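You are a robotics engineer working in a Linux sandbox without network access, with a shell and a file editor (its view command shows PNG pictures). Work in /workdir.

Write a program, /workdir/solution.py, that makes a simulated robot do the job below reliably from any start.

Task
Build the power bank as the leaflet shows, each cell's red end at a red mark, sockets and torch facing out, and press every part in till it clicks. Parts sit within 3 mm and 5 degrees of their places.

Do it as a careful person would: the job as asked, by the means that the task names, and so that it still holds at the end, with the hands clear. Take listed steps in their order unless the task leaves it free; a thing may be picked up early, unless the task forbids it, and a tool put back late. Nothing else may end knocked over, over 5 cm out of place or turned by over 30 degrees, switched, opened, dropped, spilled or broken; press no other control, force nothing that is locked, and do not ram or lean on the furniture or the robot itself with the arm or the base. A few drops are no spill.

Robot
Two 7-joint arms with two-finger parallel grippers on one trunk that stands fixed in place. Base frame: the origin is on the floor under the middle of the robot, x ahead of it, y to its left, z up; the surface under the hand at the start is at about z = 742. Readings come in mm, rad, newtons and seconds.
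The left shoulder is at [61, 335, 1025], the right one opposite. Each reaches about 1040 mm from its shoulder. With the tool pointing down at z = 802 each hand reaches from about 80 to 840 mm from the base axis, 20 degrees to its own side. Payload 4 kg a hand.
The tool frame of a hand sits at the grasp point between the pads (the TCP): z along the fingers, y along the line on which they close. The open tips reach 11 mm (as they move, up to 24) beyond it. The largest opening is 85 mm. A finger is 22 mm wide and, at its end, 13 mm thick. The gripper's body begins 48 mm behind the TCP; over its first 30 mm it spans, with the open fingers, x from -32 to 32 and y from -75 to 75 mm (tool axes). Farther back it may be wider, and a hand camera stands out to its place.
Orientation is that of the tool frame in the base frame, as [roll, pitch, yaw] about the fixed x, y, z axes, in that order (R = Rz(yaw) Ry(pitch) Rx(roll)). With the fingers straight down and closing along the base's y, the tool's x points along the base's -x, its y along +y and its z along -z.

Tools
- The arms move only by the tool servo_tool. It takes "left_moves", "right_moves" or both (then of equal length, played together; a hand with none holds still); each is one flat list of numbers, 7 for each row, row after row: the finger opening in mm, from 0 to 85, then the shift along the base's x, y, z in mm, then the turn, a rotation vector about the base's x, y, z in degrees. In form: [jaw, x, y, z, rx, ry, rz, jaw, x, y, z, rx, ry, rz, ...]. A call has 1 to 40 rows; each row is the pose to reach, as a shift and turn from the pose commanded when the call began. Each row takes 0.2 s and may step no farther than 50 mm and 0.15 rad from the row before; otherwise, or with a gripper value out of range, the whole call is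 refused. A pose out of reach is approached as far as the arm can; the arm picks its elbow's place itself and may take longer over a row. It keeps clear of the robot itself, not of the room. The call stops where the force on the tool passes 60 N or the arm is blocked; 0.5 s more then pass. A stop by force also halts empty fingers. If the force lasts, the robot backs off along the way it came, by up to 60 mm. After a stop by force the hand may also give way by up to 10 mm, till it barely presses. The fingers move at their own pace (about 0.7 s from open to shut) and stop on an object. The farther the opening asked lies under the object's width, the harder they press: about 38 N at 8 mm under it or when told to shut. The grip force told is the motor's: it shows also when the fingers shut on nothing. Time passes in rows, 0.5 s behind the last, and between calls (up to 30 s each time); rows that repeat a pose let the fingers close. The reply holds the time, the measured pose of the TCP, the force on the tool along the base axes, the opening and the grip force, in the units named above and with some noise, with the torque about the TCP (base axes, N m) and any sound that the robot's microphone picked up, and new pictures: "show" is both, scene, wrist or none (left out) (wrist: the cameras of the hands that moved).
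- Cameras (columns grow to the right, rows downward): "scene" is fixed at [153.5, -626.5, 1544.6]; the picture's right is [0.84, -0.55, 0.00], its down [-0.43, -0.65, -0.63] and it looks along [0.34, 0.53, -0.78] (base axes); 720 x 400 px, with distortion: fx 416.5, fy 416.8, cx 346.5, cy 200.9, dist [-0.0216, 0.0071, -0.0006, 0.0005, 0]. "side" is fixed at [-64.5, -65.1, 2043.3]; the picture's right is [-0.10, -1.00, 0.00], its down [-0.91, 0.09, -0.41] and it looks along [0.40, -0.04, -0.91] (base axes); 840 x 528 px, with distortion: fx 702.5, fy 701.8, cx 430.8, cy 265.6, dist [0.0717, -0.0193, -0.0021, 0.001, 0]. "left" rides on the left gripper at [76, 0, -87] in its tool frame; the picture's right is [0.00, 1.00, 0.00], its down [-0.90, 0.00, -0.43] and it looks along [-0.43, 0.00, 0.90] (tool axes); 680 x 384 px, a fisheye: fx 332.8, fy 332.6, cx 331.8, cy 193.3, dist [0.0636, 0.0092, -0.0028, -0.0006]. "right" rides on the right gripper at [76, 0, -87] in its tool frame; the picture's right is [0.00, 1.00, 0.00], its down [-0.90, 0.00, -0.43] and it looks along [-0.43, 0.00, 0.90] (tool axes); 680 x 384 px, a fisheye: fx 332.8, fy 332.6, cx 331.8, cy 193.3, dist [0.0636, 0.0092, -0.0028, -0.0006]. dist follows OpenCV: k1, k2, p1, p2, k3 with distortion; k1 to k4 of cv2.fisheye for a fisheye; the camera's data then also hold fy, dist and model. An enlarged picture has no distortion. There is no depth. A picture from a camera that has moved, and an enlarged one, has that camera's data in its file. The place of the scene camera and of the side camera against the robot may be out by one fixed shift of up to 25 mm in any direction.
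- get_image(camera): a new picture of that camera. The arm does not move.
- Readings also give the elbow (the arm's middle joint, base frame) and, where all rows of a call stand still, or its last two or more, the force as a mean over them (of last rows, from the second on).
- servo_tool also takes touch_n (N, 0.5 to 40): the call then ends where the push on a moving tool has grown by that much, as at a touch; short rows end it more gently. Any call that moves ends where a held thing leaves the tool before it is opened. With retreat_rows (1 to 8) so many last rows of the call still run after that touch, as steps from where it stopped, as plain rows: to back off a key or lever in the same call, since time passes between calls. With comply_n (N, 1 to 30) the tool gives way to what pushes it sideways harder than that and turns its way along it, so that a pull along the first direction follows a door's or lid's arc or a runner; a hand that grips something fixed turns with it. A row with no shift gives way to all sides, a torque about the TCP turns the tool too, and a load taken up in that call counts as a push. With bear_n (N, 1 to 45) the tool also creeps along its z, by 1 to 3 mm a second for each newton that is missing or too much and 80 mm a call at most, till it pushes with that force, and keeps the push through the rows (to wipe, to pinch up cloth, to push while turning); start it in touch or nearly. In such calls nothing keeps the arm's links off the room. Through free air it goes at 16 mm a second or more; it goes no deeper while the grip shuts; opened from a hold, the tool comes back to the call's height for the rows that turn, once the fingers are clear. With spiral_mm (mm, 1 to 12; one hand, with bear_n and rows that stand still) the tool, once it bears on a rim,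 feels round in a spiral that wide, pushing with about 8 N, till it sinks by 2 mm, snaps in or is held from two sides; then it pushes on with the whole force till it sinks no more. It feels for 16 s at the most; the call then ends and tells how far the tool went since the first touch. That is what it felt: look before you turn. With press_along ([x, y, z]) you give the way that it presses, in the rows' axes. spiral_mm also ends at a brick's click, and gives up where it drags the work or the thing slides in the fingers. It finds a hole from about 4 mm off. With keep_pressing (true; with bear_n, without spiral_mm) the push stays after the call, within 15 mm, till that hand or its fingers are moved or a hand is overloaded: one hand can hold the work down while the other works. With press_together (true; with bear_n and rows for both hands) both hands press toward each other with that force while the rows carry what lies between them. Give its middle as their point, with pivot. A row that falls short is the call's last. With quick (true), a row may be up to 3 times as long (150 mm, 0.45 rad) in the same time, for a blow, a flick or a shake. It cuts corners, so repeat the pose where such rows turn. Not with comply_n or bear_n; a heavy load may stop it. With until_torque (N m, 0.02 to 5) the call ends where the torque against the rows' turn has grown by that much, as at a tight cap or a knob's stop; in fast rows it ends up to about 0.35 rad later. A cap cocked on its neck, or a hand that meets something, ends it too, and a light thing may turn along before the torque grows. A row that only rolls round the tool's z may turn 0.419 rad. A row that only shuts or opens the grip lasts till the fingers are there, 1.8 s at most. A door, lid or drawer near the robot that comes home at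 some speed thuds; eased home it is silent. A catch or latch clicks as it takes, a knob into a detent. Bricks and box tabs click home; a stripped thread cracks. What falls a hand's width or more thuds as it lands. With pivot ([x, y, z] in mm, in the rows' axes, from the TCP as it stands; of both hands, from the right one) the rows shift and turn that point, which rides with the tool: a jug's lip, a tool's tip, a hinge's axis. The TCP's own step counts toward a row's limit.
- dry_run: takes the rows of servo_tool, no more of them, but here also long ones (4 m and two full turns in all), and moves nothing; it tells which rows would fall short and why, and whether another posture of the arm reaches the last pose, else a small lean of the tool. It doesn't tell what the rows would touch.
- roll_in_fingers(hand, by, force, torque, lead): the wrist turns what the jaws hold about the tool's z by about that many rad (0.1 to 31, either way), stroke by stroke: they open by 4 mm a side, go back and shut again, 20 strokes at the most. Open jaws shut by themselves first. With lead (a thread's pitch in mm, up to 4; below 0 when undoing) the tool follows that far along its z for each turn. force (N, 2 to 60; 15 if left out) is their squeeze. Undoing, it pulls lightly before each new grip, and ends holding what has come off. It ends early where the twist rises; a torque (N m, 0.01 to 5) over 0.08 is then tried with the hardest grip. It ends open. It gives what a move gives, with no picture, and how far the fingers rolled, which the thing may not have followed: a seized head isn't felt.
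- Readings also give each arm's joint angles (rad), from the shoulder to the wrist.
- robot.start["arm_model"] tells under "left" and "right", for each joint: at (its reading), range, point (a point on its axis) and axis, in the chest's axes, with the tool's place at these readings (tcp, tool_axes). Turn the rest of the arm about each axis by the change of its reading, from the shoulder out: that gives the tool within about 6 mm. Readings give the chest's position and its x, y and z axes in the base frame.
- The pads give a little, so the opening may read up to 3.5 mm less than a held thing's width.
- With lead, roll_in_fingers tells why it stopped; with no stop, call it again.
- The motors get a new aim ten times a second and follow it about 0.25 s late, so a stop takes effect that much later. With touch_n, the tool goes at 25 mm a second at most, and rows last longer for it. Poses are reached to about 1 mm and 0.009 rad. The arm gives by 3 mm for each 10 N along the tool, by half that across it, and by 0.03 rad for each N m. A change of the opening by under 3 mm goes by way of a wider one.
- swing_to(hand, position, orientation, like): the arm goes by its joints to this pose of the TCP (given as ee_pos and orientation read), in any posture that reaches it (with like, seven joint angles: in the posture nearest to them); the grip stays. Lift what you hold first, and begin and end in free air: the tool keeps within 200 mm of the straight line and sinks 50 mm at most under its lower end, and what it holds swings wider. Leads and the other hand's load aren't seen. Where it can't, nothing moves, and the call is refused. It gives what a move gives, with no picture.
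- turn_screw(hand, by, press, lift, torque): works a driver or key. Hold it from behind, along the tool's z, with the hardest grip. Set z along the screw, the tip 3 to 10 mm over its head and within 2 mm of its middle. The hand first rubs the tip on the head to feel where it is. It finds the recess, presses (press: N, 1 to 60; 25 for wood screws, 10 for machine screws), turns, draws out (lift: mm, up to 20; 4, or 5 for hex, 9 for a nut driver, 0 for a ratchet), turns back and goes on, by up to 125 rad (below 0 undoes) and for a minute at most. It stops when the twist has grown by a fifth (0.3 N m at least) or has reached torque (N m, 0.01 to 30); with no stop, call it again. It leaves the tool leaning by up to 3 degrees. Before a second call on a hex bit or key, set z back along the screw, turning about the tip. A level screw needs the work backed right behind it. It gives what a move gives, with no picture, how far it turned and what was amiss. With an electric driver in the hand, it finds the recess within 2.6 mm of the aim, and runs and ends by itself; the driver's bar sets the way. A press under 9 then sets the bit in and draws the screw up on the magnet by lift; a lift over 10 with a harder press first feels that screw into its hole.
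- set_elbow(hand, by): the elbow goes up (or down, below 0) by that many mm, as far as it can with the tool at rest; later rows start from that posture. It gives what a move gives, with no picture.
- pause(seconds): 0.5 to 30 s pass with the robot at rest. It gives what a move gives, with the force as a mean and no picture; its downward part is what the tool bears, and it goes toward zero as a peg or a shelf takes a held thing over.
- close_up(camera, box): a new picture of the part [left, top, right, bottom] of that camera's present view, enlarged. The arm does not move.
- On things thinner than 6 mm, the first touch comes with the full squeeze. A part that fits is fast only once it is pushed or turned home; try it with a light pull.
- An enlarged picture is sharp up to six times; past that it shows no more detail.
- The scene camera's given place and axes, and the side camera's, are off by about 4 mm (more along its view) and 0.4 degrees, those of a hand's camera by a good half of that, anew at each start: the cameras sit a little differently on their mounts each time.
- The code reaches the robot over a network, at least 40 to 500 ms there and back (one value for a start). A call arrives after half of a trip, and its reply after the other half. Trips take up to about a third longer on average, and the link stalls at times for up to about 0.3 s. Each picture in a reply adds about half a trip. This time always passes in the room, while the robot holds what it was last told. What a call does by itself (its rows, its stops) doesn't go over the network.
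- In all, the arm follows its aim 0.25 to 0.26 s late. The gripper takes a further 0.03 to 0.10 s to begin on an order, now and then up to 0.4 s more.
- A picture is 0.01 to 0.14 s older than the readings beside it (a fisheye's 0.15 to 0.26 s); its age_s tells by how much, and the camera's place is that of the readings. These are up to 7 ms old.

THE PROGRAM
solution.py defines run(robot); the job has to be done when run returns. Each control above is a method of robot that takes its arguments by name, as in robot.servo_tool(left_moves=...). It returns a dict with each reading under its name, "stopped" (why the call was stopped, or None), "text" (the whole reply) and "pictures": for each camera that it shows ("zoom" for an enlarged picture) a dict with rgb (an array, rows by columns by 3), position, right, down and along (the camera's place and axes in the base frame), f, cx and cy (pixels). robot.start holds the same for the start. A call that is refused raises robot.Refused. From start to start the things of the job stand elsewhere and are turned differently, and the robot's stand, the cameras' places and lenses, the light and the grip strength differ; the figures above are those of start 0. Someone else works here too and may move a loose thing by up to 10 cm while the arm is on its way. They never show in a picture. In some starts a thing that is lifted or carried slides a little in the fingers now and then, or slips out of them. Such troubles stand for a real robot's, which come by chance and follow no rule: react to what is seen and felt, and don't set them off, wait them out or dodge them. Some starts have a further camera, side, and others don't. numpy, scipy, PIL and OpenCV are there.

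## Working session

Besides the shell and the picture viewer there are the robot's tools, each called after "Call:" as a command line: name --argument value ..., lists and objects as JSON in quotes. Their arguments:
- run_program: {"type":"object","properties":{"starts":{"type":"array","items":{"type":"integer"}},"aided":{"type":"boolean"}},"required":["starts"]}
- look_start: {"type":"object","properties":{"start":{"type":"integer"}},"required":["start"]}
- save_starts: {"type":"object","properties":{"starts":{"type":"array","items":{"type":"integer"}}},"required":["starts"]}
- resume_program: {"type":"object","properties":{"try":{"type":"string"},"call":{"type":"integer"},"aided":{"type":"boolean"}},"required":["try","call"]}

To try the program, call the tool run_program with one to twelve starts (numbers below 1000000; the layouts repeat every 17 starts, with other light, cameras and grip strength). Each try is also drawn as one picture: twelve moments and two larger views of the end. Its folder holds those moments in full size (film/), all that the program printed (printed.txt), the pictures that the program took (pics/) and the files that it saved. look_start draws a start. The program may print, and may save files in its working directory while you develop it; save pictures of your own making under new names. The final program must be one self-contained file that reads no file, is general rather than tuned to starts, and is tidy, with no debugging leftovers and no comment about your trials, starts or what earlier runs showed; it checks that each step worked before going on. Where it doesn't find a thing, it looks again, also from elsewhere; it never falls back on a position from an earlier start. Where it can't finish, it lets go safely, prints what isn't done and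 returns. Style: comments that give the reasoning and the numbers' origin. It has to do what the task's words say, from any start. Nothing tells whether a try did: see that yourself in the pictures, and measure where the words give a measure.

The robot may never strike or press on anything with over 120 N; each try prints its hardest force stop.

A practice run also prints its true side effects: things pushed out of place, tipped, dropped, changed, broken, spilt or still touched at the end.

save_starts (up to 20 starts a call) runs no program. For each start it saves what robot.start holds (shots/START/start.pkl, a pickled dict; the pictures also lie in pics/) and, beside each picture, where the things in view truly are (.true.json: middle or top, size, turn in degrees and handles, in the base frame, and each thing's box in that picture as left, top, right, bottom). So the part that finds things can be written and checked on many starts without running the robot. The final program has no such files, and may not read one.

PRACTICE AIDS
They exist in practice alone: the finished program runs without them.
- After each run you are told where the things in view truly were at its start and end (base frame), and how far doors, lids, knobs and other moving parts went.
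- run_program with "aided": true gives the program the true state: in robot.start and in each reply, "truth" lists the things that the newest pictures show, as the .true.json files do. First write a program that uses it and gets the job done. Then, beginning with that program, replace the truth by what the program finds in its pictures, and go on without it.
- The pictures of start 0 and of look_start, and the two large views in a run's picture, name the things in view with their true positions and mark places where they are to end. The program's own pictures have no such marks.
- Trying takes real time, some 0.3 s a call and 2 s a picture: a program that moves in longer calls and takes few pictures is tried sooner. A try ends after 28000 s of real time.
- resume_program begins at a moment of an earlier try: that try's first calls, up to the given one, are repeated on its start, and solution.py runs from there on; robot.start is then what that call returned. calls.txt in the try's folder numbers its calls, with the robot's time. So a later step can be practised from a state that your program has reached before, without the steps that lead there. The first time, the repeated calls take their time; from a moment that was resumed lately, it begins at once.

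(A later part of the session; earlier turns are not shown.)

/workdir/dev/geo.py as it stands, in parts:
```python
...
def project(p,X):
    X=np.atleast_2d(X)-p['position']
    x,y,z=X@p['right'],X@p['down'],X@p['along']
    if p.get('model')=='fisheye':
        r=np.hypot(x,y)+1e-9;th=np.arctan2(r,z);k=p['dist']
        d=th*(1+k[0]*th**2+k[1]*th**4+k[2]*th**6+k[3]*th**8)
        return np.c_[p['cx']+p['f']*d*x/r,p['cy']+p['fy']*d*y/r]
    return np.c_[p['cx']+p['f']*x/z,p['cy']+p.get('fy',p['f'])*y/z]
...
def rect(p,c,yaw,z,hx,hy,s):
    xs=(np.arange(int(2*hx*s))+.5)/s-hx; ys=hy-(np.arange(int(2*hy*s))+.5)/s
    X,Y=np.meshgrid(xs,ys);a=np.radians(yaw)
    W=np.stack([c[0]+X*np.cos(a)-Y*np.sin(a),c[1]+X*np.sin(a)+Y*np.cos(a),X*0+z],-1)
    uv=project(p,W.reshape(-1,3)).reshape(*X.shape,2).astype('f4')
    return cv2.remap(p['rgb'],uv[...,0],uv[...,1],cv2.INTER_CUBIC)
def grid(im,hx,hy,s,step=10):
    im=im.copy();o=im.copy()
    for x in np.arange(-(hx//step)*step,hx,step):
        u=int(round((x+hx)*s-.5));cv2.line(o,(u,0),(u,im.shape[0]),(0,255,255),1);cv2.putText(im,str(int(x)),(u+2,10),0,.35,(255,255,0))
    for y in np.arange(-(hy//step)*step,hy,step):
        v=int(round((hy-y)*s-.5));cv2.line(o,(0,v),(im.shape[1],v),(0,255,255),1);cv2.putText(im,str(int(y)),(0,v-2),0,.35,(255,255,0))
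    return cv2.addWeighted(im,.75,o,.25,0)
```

Call:
run_program --starts '[112,109]' --aided true

```text
start 112: the program ran to its end; ended at 213 s after 152 calls; force stops 0; side effects: none; picture: runs/014_start112/film.png
truly, at the start (base frame, mm): blue bottom shell middle [326.0, 0.0, 751.0], turned -94.0 degrees; green cell middle [228.0, 314.0, 751.0], turned 91.0 degrees; green cell middle [330.0, 260.0, 755.0], turned 90.0 degrees; green cell middle [402.0, 286.0, 755.0], turned 84.0 degrees; green cell middle [491.0, 230.0, 751.0], turned -39.0 degrees; grey cell deck middle [407.0, 3.0, 756.0], turned -89.0 degrees; green cell middle [241.0, 18.0, 751.0], turned -10.0 degrees; green cell middle [305.0, 96.0, 751.0], turned 155.0 degrees; green cell middle [380.0, 170.0, 755.0], turned -90.0 degrees; green cell middle [430.0, 170.0, 755.0], turned 90.0 degrees; white board deck middle [538.0, 49.0, 751.0], turned -91.0 degrees; green charger board middle [315.0, -257.0, 747.0], turned 138.0 degrees; black socket block middle [462.0, -392.0, 745.0], turned 125.0 degrees; yellow torch middle [299.0, -144.0, 748.0], turned 17.0 degrees; charge display middle [299.0, -342.0, 747.0], turned -137.0 degrees; blue top shell middle [512.0, -184.0, 752.0], turned -102.0 degrees
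truly, at the end (base frame, mm): blue bottom shell middle [326.0, 0.0, 751.0], turned -94.0 degrees; green cell middle [228.0, 314.0, 751.0], turned 91.0 degrees; green cell middle [330.0, 260.0, 755.0], turned 90.0 degrees; green cell middle [402.0, 286.0, 755.0], turned 84.0 degrees; green cell middle [491.0, 230.0, 751.0], turned -39.0 degrees; grey cell deck middle [407.0, 3.0, 756.0], turned -89.0 degrees; green cell middle [241.0, 18.0, 751.0], turned -10.0 degrees; green cell middle [305.0, 96.0, 751.0], turned 155.0 degrees; green cell middle [380.0, 170.0, 755.0], turned -90.0 degrees; green cell middle [430.0, 170.0, 755.0], turned 90.0 degrees; white board deck middle [538.0, 49.0, 751.0], turned -91.0 degrees; green charger board middle [315.0, -257.0, 747.0], turned 138.0 degrees; black socket block middle [462.0, -392.0, 745.0], turned 125.0 degrees; yellow torch middle [299.0, -144.0, 748.0], turned 17.0 degrees; charge display middle [299.0, -342.0, 747.0], turned -137.0 degrees; blue top shell middle [512.0, -184.0, 752.0], turned -102.0 degrees
real time 131

start 109: the program ran to its end; ended at 199 s after 152 calls; force stops 0; side effects: none; picture: runs/014_start109/film.png
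truly, at the start (base frame, mm): blue bottom shell middle [320.0, -58.0, 751.0], turned -94.0 degrees; green cell middle [253.0, 221.0, 751.0], turned -48.0 degrees; green cell middle [393.0, 235.0, 755.0], turned 86.0 degrees; green cell middle [443.0, 232.0, 755.0], turned 86.0 degrees; green cell middle [461.0, 188.0, 755.0], turned -7.0 degrees; grey cell deck middle [405.0, -165.0, 756.0], turned 85.0 degrees; green cell middle [225.0, -58.0, 751.0], turned 134.0 degrees; green cell middle [371.0, 165.0, 757.0], turned -52.0 degrees; green cell middle [334.0, 64.0, 751.0], turned 0.0 degrees; green cell middle [519.0, 84.0, 751.0], turned -170.0 degrees; white board deck middle [521.0, -76.0, 751.0], turned -97.0 degrees; green charger board middle [378.0, -305.0, 747.0], turned -154.0 degrees; black socket block middle [302.0, -428.0, 745.0], turned 116.0 degrees; yellow torch middle [392.0, -43.0, 748.0], turned 104.0 degrees; charge display middle [315.0, -218.0, 747.0], turned 157.0 degrees; blue top shell middle [505.0, -298.0, 752.0], turned -95.0 degrees
truly, at the end (base frame, mm): blue bottom shell middle [320.0, -58.0, 751.0], turned -94.0 degrees; green cell middle [253.0, 221.0, 751.0], turned -48.0 degrees; green cell middle [393.0, 235.0, 755.0], turned 86.0 degrees; green cell middle [443.0, 232.0, 755.0], turned 86.0 degrees; green cell middle [461.0, 188.0, 755.0], turned -7.0 degrees; grey cell deck middle [405.0, -165.0, 756.0], turned 85.0 degrees; green cell middle [225.0, -58.0, 751.0], turned 134.0 degrees; green cell middle [371.0, 165.0, 757.0], turned -52.0 degrees; green cell middle [334.0, 64.0, 751.0], turned 0.0 degrees; green cell middle [519.0, 84.0, 751.0], turned -170.0 degrees; white board deck middle [521.0, -76.0, 751.0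], turned -97.0 degrees; green charger board middle [378.0, -305.0, 747.0], turned -154.0 degrees; black socket block middle [302.0, -428.0, 745.0], turned 116.0 degrees; yellow torch middle [392.0, -43.0, 748.0], turned 104.0 degrees; charge display middle [315.0, -218.0, 747.0], turned 157.0 degrees; blue top shell middle [505.0, -298.0, 752.0], turned -95.0 degrees
real time 123
```

```bash
cd /workdir; cat runs/014_start112/out.txt runs/014_start109/out.txt
```

```text
long -0.2 2.3 1.1/0.1 | -1.5 -1.0 -1.0/0.0 | -0.9 -1.7 -2.3/0.0 | 0.8 -0.9 -1.5/0.1 | 0.9 -1.2 0.3/0.0 | -0.5 -3.1 1.9/0.1 | -1.7 1.7 0.1/0.1 | 1.4 -0.2 1.0/0.1 | -3.0 -1.1 0.2/0.1 | -1.4 -2.0 -0.5/0.1
zero -1.3 -1.9 -0.7/0.0 | -1.3 -1.9 -0.7/0.0 | -1.3 -1.9 -0.7/0.0
long slow -0.7 -0.1 0.4/0.1 | -0.6 -1.1 -0.7/0.0 | 1.0 0.7 0.5/0.1 | -0.1 -1.6 -0.0/0.0 | -0.7 -0.8 1.5/0.1 | -0.4 1.6 1.0/0.1
mid -0.5 1.2 -0.1/0.0 | -0.4 1.2 0.3/0.1 | -1.8 0.2 -0.2/0.0 | -1.0 -0.7 -0.8/0.1 | -1.0 -1.3 -0.1/0.0 | 0.4 -0.9 0.2/0.0 | -0.9 -0.1 0.7/0.0 | 0.3 0.5 1.6/0.1 | -0.2 -0.6 -0.0/0.0 | 0.3 -0.7 0.7/0.0
ten -0.4 -1.1 -0.5/0.0 | 0.3 -0.3 -0.2/0.0 | 0.0 -0.6 0.4/0.1 | 0.1 0.0 0.8/0.1 | -0.1 0.3 -0.4/0.0 | -1.1 -0.9 -0.2/0.1 | -1.1 0.4 -0.6/0.0 | -1.0 -0.2 -0.1/0.1 | -0.2 -0.5 0.1/0.0 | -0.3 0.3 -0.7/0.1
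three -0.1 0.3 -0.7/0.0 | 0.4 1.2 -0.8/0.0 | 0.5 0.9 -1.1/0.0 | 0.4 0.0 -0.8/0.0 | 0.6 0.0 0.1/0.1 | 0.2 0.1 0.1/0.1 | 0.6 0.3 0.1/0.1 | 0.2 0.2 0.2/0.1 | -0.1 0.9 -0.9/0.0 | -0.7 0.4 -0.7/0.1
one -1.3 0.3 -0.6/0.1 | -0.5 0.8 -0.8/0.1 | -0.6 -0.1 0.4/0.0 | -0.7 0.9 0.2/0.1 | 0.2 0.5 0.1/0.1 | -0.2 0.0 0.5/0.0 | -0.7 -0.2 -0.8/0.1 | -1.1 -0.6 -0.6/0.0 | -0.6 -0.2 -0.6/0.1 | -0.9 -0.6 -0.6/0.0
x.3 -0.7 -0.3 -0.5/0.1 | -1.0 -0.3 -0.3/0.0 | -0.7 -1.1 -0.4/0.0 | -0.2 -2.0 -0.6/0.0 | 0.1 -1.2 -0.7/0.1 | 0.6 -0.6 -0.8/0.1 | 0.3 -0.6 -0.7/0.1 | -0.8 0.4 -0.3/0.1 | -1.1 0.4 -0.4/0.1 | -1.4 0.4 -0.4/0.1 | -0.3 0.1 -0.3/0.1 | -0.6 0.0 -0.5/0.1
z-1 -0.7 0.2 -0.7/0.1 | -0.7 0.2 0.4/0.1 | -0.7 0.1 0.4/0.1 | 0.2 -0.6 0.5/0.0 | -0.1 -0.6 0.3/0.1 | -0.2 -0.7 -0.7/0.1 | 0.0 -0.6 -0.5/0.1 | 0.0 -0.6 -0.7/0.1 | 0.0 -0.5 -0.9/0.1 | 0.0 -0.5 0.2/0.1 | -0.5 0.1 -1.2/0.1 | -0.4 0.1 -0.0/0.1
z30 0.3 1.5 0.5/0.1 | 0.4 0.0 1.2/0.1 | 0.1 -0.6 -0.4/0.0 | 0.2 -0.8 0.3/0.1 | -0.8 -0.3 0.3/0.0 | -0.6 -0.4 0.7/0.1 | 1.2 -0.5 -0.3/0.1 | -0.2 -0.3 1.1/0.1 | -1.3 -1.5 -0.0/0.0 | 0.1 0.8 -0.5/0.1
z10t -0.2 0.0 0.6/0.0 | 1.1 -1.2 -0.4/0.0 | -0.6 -0.1 -0.7/0.1 | 0.7 -0.6 -0.4/0.1 | -0.1 -0.1 0.5/0.0 | 0.0 0.6 0.8/0.0 | -0.3 -1.1 0.3/0.0 | -0.8 -1.5 -0.4/0.0 | -0.3 -1.3 -0.5/0.0 | -1.3 -0.6 0.2/0.1
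z4t 0.1 0.5 -0.1/0.1 | 0.0 -0.6 -0.3/0.0 | 1.3 -0.6 -1.4/0.1 | 0.6 -0.5 0.1/0.0 | 0.6 0.6 -0.4/0.0 | 0.0 -0.2 -0.7/0.0 | -0.1 0.1 -0.2/0.1 | -0.2 0.1 -0.9/0.1 | 0.4 0.3 -1.0/0.1 | 0.6 0.5 0.3/0.0
nudge -0.5 1.2 1.9 | -0.1 -0.7 -0.7 | 0.9 0.0 -0.6 | -0.0 -0.8 0.5 | -0.6 0.4 -1.4 | 0.4 0.8 0.1
nudge -0.8 0.8 -0.7 | 0.1 -0.4 0.8 | 0.1 -0.4 0.7 | 0.7 0.3 -0.4 | -0.0 -0.4 -0.4 | -0.7 0.2 -0.6
nudge 0.7 -1.1 -1.3 | -0.3 -0.3 0.8 | -0.3 -0.4 -0.4 | -0.2 1.4 0.8 | -0.4 -0.6 -0.4 | 0.5 0.4 -0.2
nudge -1.5 -1.7 0.7 | 0.9 0.2 -0.3 | -0.1 -0.5 -0.3 | 0.1 0.9 0.0 | -0.1 1.0 -1.1 | 1.0 -0.2 1.0
nudge 0.6 -0.8 1.5 | 0.2 0.0 -0.7 | -0.6 0.8 -0.6 | 0.2 0.0 -0.5 | 0.1 0.1 -0.5 | 0.4 0.1 0.8
-30 [ -0.  51. -56.  80.  43.  71. 122.] [ 384.7 -338.7 1295.4] -0.2 0.1 0.8/0.0 1.3999999999999773 None ['clock: 209.7']
100 [ 19.  40. -15.  80.  11.  61. 144.] [ 316.9 -250.4 1347. ] -0.4 0.4 0.7/0.1 2.200000000000017 None ['clock: 211.9']
100 [ 19.  40. -15.  80.  11.  61. 144.] [ 316.9 -250.4 1347. ] -0.4 0.3 0.6/0.1 0.9000000000000057 None ['clock: 212.8']
long -2.7 -2.0 1.0/0.0 | -0.2 -1.6 -0.2/0.0 | -0.8 -2.5 -0.4/0.0 | -0.6 -2.5 1.3/0.0 | -0.7 -1.9 0.4/0.0 | -1.7 -1.1 -0.5/0.0 | 0.0 -1.5 -0.3/0.0 | -1.0 -0.7 0.5/0.1 | -2.3 2.9 -0.2/0.0 | -2.0 1.6 -1.1/0.1
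zero -2.0 1.7 -1.0/0.1 | -2.0 1.7 -1.0/0.0 | -2.0 1.7 -1.0/0.0
long slow -1.1 -1.1 -0.2/0.1 | 0.3 -1.2 -0.6/0.0 | -0.1 0.6 0.2/0.1 | 0.7 -0.1 0.4/0.0 | -0.5 -2.3 -0.1/0.0 | 0.5 -1.3 0.4/0.1
mid 1.7 0.6 -0.8/0.0 | -0.6 -1.2 -0.9/0.1 | -0.7 0.2 -1.1/0.1 | -1.4 -1.2 -1.1/0.1 | -1.9 -0.4 0.4/0.1 | -1.2 0.1 -0.9/0.1 | -0.1 0.4 -0.3/0.0 | -1.3 0.7 0.4/0.1 | -1.8 0.6 0.0/0.1 | 0.0 2.2 1.5/0.0
ten -0.3 0.7 1.1/0.1 | 0.2 0.6 1.3/0.0 | 0.0 0.1 1.5/0.1 | 0.5 0.1 1.7/0.0 | 0.1 0.4 0.5/0.0 | -0.4 0.0 0.8/0.0 | -0.4 1.0 0.8/0.1 | -0.4 0.3 0.8/0.0 | -0.4 0.5 1.0/0.1 | -0.1 0.9 -0.6/0.0
three 0.6 0.5 -0.2/0.0 | 0.0 0.2 -0.4/0.1 | 0.5 0.2 -0.1/0.1 | 0.0 0.5 0.2/0.1 | 0.5 -0.2 0.2/0.0 | -0.2 0.4 0.3/0.1 | 0.8 -0.3 -0.8/0.0 | 0.1 -0.1 0.6/0.1 | -0.2 -0.4 0.5/0.1 | 0.0 -0.1 0.7/0.0
one -0.7 -0.3 0.6/0.1 | 0.1 -0.1 -0.5/0.0 | 0.1 -1.2 -0.4/0.1 | -0.7 -0.9 -0.4/0.1 | 0.1 -0.9 -0.3/0.0 | -0.6 -0.9 0.8/0.1 | 0.0 -0.9 0.6/0.0 | 0.0 0.1 0.7/0.0 | 0.8 -0.2 -0.4/0.0 | 0.2 0.1 -0.2/0.1
x.3 0.5 0.8 0.6/0.1 | 0.1 0.9 -0.5/0.0 | -0.1 0.9 -0.4/0.1 | 0.3 0.5 0.0/0.1 | -1.5 0.2 -0.2/0.1 | -0.7 0.1 0.0/0.0 | 0.3 0.1 0.0/0.0 | -0.0 0.0 0.1/0.0 | 0.3 1.0 0.0/0.0 | 0.6 0.3 0.0/0.0 | 0.3 0.4 0.0/0.0 | -0.0 0.4 0.0/0.0
z-1 0.2 0.2 -0.1/0.0 | 0.4 0.6 -0.5/0.0 | -0.1 -0.2 -0.9/0.1 | -0.1 -0.1 -0.9/0.0 | -0.0 -0.4 -0.9/0.0 | 0.7 -0.2 -0.8/0.0 | 0.7 -0.2 0.3/0.0 | 0.8 -0.3 0.1/0.0 | 0.1 -1.2 0.2/0.0 | 0.1 -0.9 0.2/0.0 | -0.8 -1.0 -0.2/0.1 | -0.9 -0.9 -0.2/0.0
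z30 1.8 -0.8 0.5/0.1 | -1.9 -0.5 0.0/0.0 | 0.2 0.8 -0.5/0.1 | -0.6 1.0 -0.4/0.0 | 0.5 0.1 -0.4/0.0 | 0.3 -0.2 0.2/0.0 | -1.4 -0.2 1.3/0.1 | -0.6 -0.4 -0.5/0.0 | -0.3 -0.7 -0.7/0.1 | -2.3 -0.2 -0.3/0.0
z10t -0.7 -0.1 1.4/0.1 | -0.5 0.2 -0.5/0.0 | -0.1 0.4 -0.5/0.1 | 0.3 -0.3 0.0/0.0 | -0.3 -0.1 -0.1/0.1 | -0.0 0.2 -0.5/0.0 | -0.4 0.0 0.6/0.1 | 1.1 -1.2 -0.1/0.0 | -0.6 -0.6 -0.2/0.1 | 0.4 -0.4 -0.8/0.0
z4t 0.3 -0.2 -0.6/0.1 | 0.2 0.0 -0.6/0.0 | -0.1 -0.6 0.7/0.1 | 1.2 -0.3 0.3/0.0 | -0.1 0.3 0.1/0.1 | -1.0 -0.4 -0.6/0.0 | 0.1 -1.0 0.5/0.1 | -0.3 0.1 -0.5/0.0 | -0.7 -0.6 0.3/0.1 | -0.1 0.2 -0.3/0.0
nudge -1.8 -0.7 -0.8 | 0.4 0.7 0.2 | 0.3 0.6 0.3 | -0.2 -0.4 0.4 | 0.4 0.4 -0.8 | 0.5 -1.0 1.4
nudge 1.7 1.2 -0.7 | -0.1 -0.6 0.4 | -0.8 0.1 -0.6 | 0.0 -0.7 0.4 | 0.7 0.0 0.4 | -0.9 0.1 0.1
nudge -0.2 0.9 1.5 | 0.0 -0.8 -0.8 | 0.0 -0.6 -0.6 | 0.3 0.8 -0.2 | 1.0 0.4 0.8 | -0.2 0.0 -0.2
nudge -0.2 -0.9 0.2 | -0.3 -1.0 0.1 | 1.0 1.3 -1.0 | 0.0 0.5 0.1 | 0.1 0.5 0.1 | 0.1 0.5 0.1
nudge 1.2 0.9 -0.5 | -0.8 0.0 -0.4 | -0.1 -0.7 0.4 | 0.6 0.1 0.3 | -0.2 -0.6 0.3 | -0.2 -0.6 0.2
-30 [-23.  52. -78.  97.  52.  76. 115.] [ 357.7 -470.1 1289. ] -1.0 0.5 0.2/0.0 1.1999999999999886 None ['clock: 195.2']
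100 [ -6.  32. -37.  98.  22.  58. 142.] [ 275.7 -361.3 1382.5] -1.0 0.6 0.4/0.1 2.200000000000017 None ['clock: 197.4']
100 [ 12.  27. -10.  98.   5.  54. 157.] [ 248.8 -296.8 1398.6] -1.1 0.5 0.4/0.0 1.6999999999999886 None ['clock: 199.1']
```

```bash
cd /workdir && cat > tmp/a.py <<'E'
import pickle,numpy as np
np.set_printoptions(precision=0,suppress=True,linewidth=170)
for s in (105,):
    log=pickle.load(open(f'runs/013_start{s}/log.pkl','rb'))
    print(np.degrees(log[0][2]['left_joint angles']),log[0][2]['left_ee_pos'])
    for n,k,r in log:
        if n=='servo_tool' and 'left_moves' in k: print(np.array(r['left_ee_pos']),np.degrees(r['left_joint angles']),np.array(r['left_elbow']))
for s in range(17):
    r=pickle.load(open(f'shots/{s}/start.pkl','rb'))
    print(s,*[f"{np.array(r[a+'_ee_pos'])} {np.degrees(r[a+'_joint angles'])} {np.degrees(r[a+'_orientation'][2]):.0f}" for a in('left','right')])
E
python3 tmp/a.py
```

```text
[135. -44.  79.  87.  44. 100. 129.] [462.4, 285.5, 1081.3]
[ 430.  400. 1000.] [138. -14. 145. 103.   8.  67. -85.] [ 145.  383. 1432.]
[ 440.  430. 1000.] [136. -16. 147. 100.   9.  67. -82.] [ 154.  394. 1428.]
[440. 298. 999.] [ 149.  -16.  139.  102.   11.   67. -103.] [ 161.  373. 1433.]
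[ 441.  169. 1000.] [ 163.  -23.  129.   96.   19.   70. -129.] [ 216.  362. 1416.]
[ 440.   40. 1000.] [ 175.  -44.  103.   84.   42.   85. -162.] [ 347.  341. 1330.]
[372.  42. 923.] [175. -65.  80. 103.  63.  93.  35.] [ 442.  351. 1212.]
[379.  38. 894.] [175. -60.  91. 104.  61.  82.  52.] [ 419.  346. 1240.]
[347.  56. 863.] [175. -51. 103. 113.  56.  67. -10.] [ 382.  340. 1294.]
[341.  50. 862.] [175. -61.  92. 113.  63.  77. -36.] [ 423.  348. 1236.]
[342.  48. 862.] [175. -61.  92. 113.  64.  77. -41.] [ 426.  350. 1230.]
[344.  46. 867.] [175. -56.  96. 112.  60.  72. -45.] [ 406.  344. 1265.]
[352. 326. 881.] [128. -71.  69. 129.  62.  94.  44.] [ 312.  635. 1168.]
[384. 328. 883.] [127. -67.  75. 124.  63.  89.  22.] [ 302.  628. 1193.]
[449. 312. 886.] [134. -69.  79. 112.  66.  91.  29.] [ 336.  606. 1183.]
[302. 113. 876.] [168. -65.  79. 125.  63.  85.  24.] [ 432.  394. 1209.]
[302. 114. 999.] [163. -53.  67. 111.  48.  94.  34.] [ 382.  420. 1283.]
[ 429.  401. 1000.] [118. -20. 117. 103.  19.  68. -97.] [ 139.  445. 1423.]
0 [ 539.   71. 1052.] [ 16.  35. -25.  59.  14.  88. 142.] 180 [ 505. -372.  993.] [  39.   37.   76.   92.  -36.   81. -139.] -180
1 [ 452.   81. 1069.] [ 20.  23. -20.  75.   8.  83. 141.] -180 [ 523. -268.  988.] [-25.  34. -55.  85.  28.  75. 148.] 180
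2 [ 431.  160. 1052.] [ -6.  19. -43.  88.  13.  78. 143.] -180 [ 442. -128. 1069.] [  1.  21. -39.  81.  13.  82. 140.] -180
3 [ 521.  283. 1018.] [-34.  42. -76.  82.  41.  87. 139.] -180 [ 446. -109. 1037.] [  7.  23. -34.  83.  13.  77. 139.] 180
4 [ 443.  124. 1066.] [  7.  20. -30.  81.  10.  81. 142.] 180 [ 521. -370. 1026.] [  31.   30.   60.   84.  -26.   81. -151.] -180
5 [ 417.  194. 1070.] [ -9.  13. -37.  90.   8.  80. 151.] -180 [ 476. -262. 1033.] [-36.  37. -79.  88.  36.  85. 136.] -180
6 [ 437.  324. 1077.] [-53.  31. -87.  89.  31.  89. 146.] -180 [ 376.  -17. 1048.] [ 42.  19.  -3.  83.   1.  78. 134.] -180
7 [ 444.  119. 1048.] [  7.  21. -31.  83.  11.  78. 141.] -180 [ 436. -324. 1060.] [-52.  37. -92.  92.  37.  90. 140.] 180
8 [ 462.  286. 1034.] [-39.  28. -69.  91.  27.  80. 147.] 180 [ 527. -133. 1013.] [  1.  34. -40.  74.  21.  80. 141.] -180
9 [ 428.  170. 1061.] [ -2.  16. -33.  88.   9.  79. 148.] -180 [ 494. -227. 1014.] [-25.  33. -63.  86.  30.  79. 139.] -180
10 [494. 227. 979.] [-15.  28. -43.  91.  20.  69. 148.] -180 [ 430. -162. 1068.] [ -8.  18. -44.  86.  13.  81. 143.] -180
11 [ 485.  245. 1055.] [ -6.  19. -24.  83.   8.  79. 161.] -180 [ 433. -155. 1088.] [ -6.  18. -43.  82.  12.  85. 143.] -180
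12 [ 492.  232. 1052.] [-27.  34. -70.  81.  32.  86. 139.] 180 [ 515. -173. 1004.] [ -9.  33. -47.  80.  24.  77. 141.] 180
13 [ 492.  231. 1025.] [ -7.  22. -30.  86.  11.  75. 157.] 180 [ 507. -197. 1051.] [-13.  29. -50.  77.  22.  83. 145.] 180
14 [503. 206. 984.] [-12.  30. -43.  87.  21.  71. 146.] -180 [ 487. -242.  984.] [-28.  34. -64.  92.  32.  74. 139.] -180
15 [ 500.  213. 1053.] [ -3.  23. -28.  79.  10.  80. 156.] -180 [ 492. -232. 1008.] [-25.  32. -61.  87.  29.  77. 141.] 180
16 [ 446.  110. 1054.] [  3.  24. -41.  81.  16.  81. 136.] 180 [ 465. -281. 1081.] [-40.  31. -78.  83.  30.  90. 143.] 180
```

```bash
cd /workdir && cat > dev/data.py <<'E'
import pickle,glob,cv2,numpy as np
KIND={'blue bottom shell':'bottom shell','green cell':'cell','grey cell deck':'grey deck','white board deck':'white deck','green charger board':'board','black socket block':'socket block','yellow torch':'torch','charge display':'display','blue top shell':'top shell'}
RUNS=sorted(glob.glob('/workdir/runs/01[23]_start*'))
def load(run):
    out,truth=pickle.load(open(run+'/data.pkl','rb'))
    for o in out: o['pic']['rgb']=cv2.imdecode(o['pic']['rgb'],1)
    T=[]
    for t in truth:
        if not any(u['name']==t['name'] and np.hypot(*np.subtract(u['centre'],t['centre'])[:2])<5 for u in T): T.append(t)
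    return out,T
E
cat > tmp/a.py <<'E'
import sys;sys.path[:0]=['dev']
from data import *
from geo import project,rect
ims={k:[] for k in ('black socket block','yellow torch','charge display','green charger board')}
for run in RUNS[:14]:
    out,T=load(run)
    for t in T:
        if t['name'] in ims:
            c=np.array(t['centre'])
            o=min((o for o in out if o['tag']=='look_z'),key=lambda o:np.hypot(*(project(o['pic'],c)[0]-340)))
            h=44 if 'board' in t['name'] else 22
            ims[t['name']].append(rect(o['pic'],c,t['yaw'],t['foot_top_z'][1] if h<30 else 744,h,h,120/h))
im=np.vstack([np.hstack(v[i:i+7]) for v in ims.values() for i in (0,7)][:7])
cv2.imwrite('tmp/a.png',im[...,::-1])
E
python3 tmp/a.py
```

```text
(no output)
```

View /workdir/tmp/a.png

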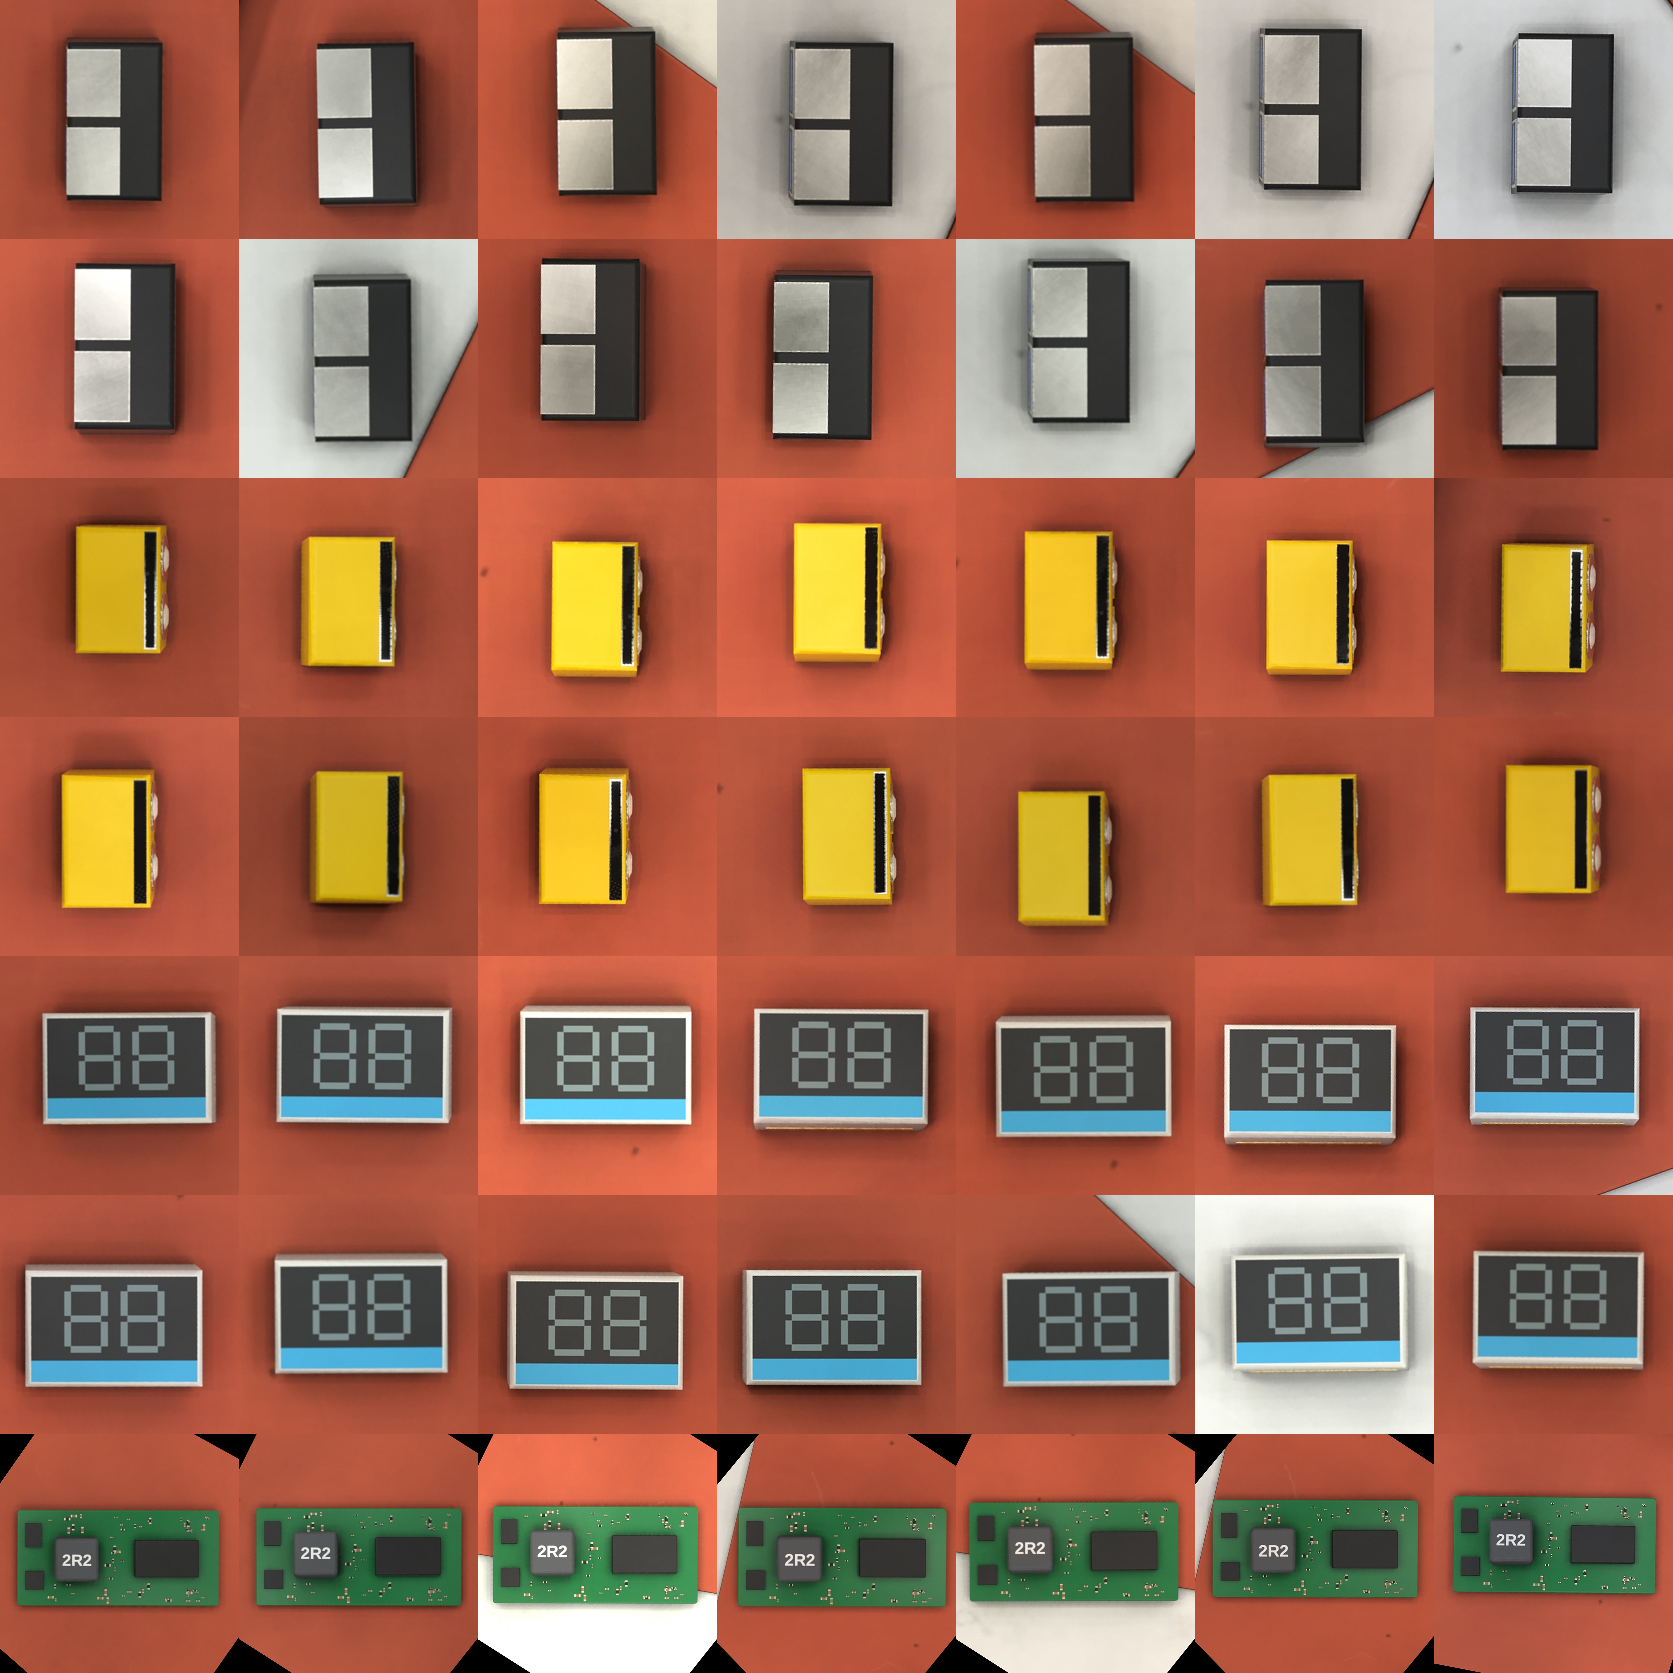

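```bash
cd /workdir && cat > tmp/a.py <<'E'
import sys;sys.path[:0]=['dev']
from data import *
from geo import project,rect,grid
out,T=load('/workdir/runs/012_start1')
def get(name,z,hx,hy,s,step,tags=('look_z',)):
    t=[t for t in T if t['name']==name][0];c=np.array(t['centre'])
    o=min((o for o in out if o['tag'] in tags),key=lambda o:np.hypot(*(project(o['pic'],c)[0]-340)))
    return grid(rect(o['pic'],c,t['yaw'],z,hx,hy,s),hx,hy,s,step)
A=[get('blue bottom shell',754,80,30,10,10,('cal_z',)),get('grey cell deck',764,80,30,10,10),get('blue top shell',758,80,30,10,10)]
cv2.imwrite('tmp/a.png',np.vstack(A)[...,::-1])
A=[get('white board deck',756,80,30,10,10),np.hstack([get('green charger board',744,40,20,10,10),get('yellow torch',754,20,20,10,5),get('black socket block',753,20,20,10,5)]),np.hstack([get('charge display',752,20,15,20,5),get('green cell',751,40,30,10,10)])]
cv2.imwrite('tmp/b.png',np.vstack(A)[...,::-1])
E
python3 tmp/a.py
```

```text
(no output)
```

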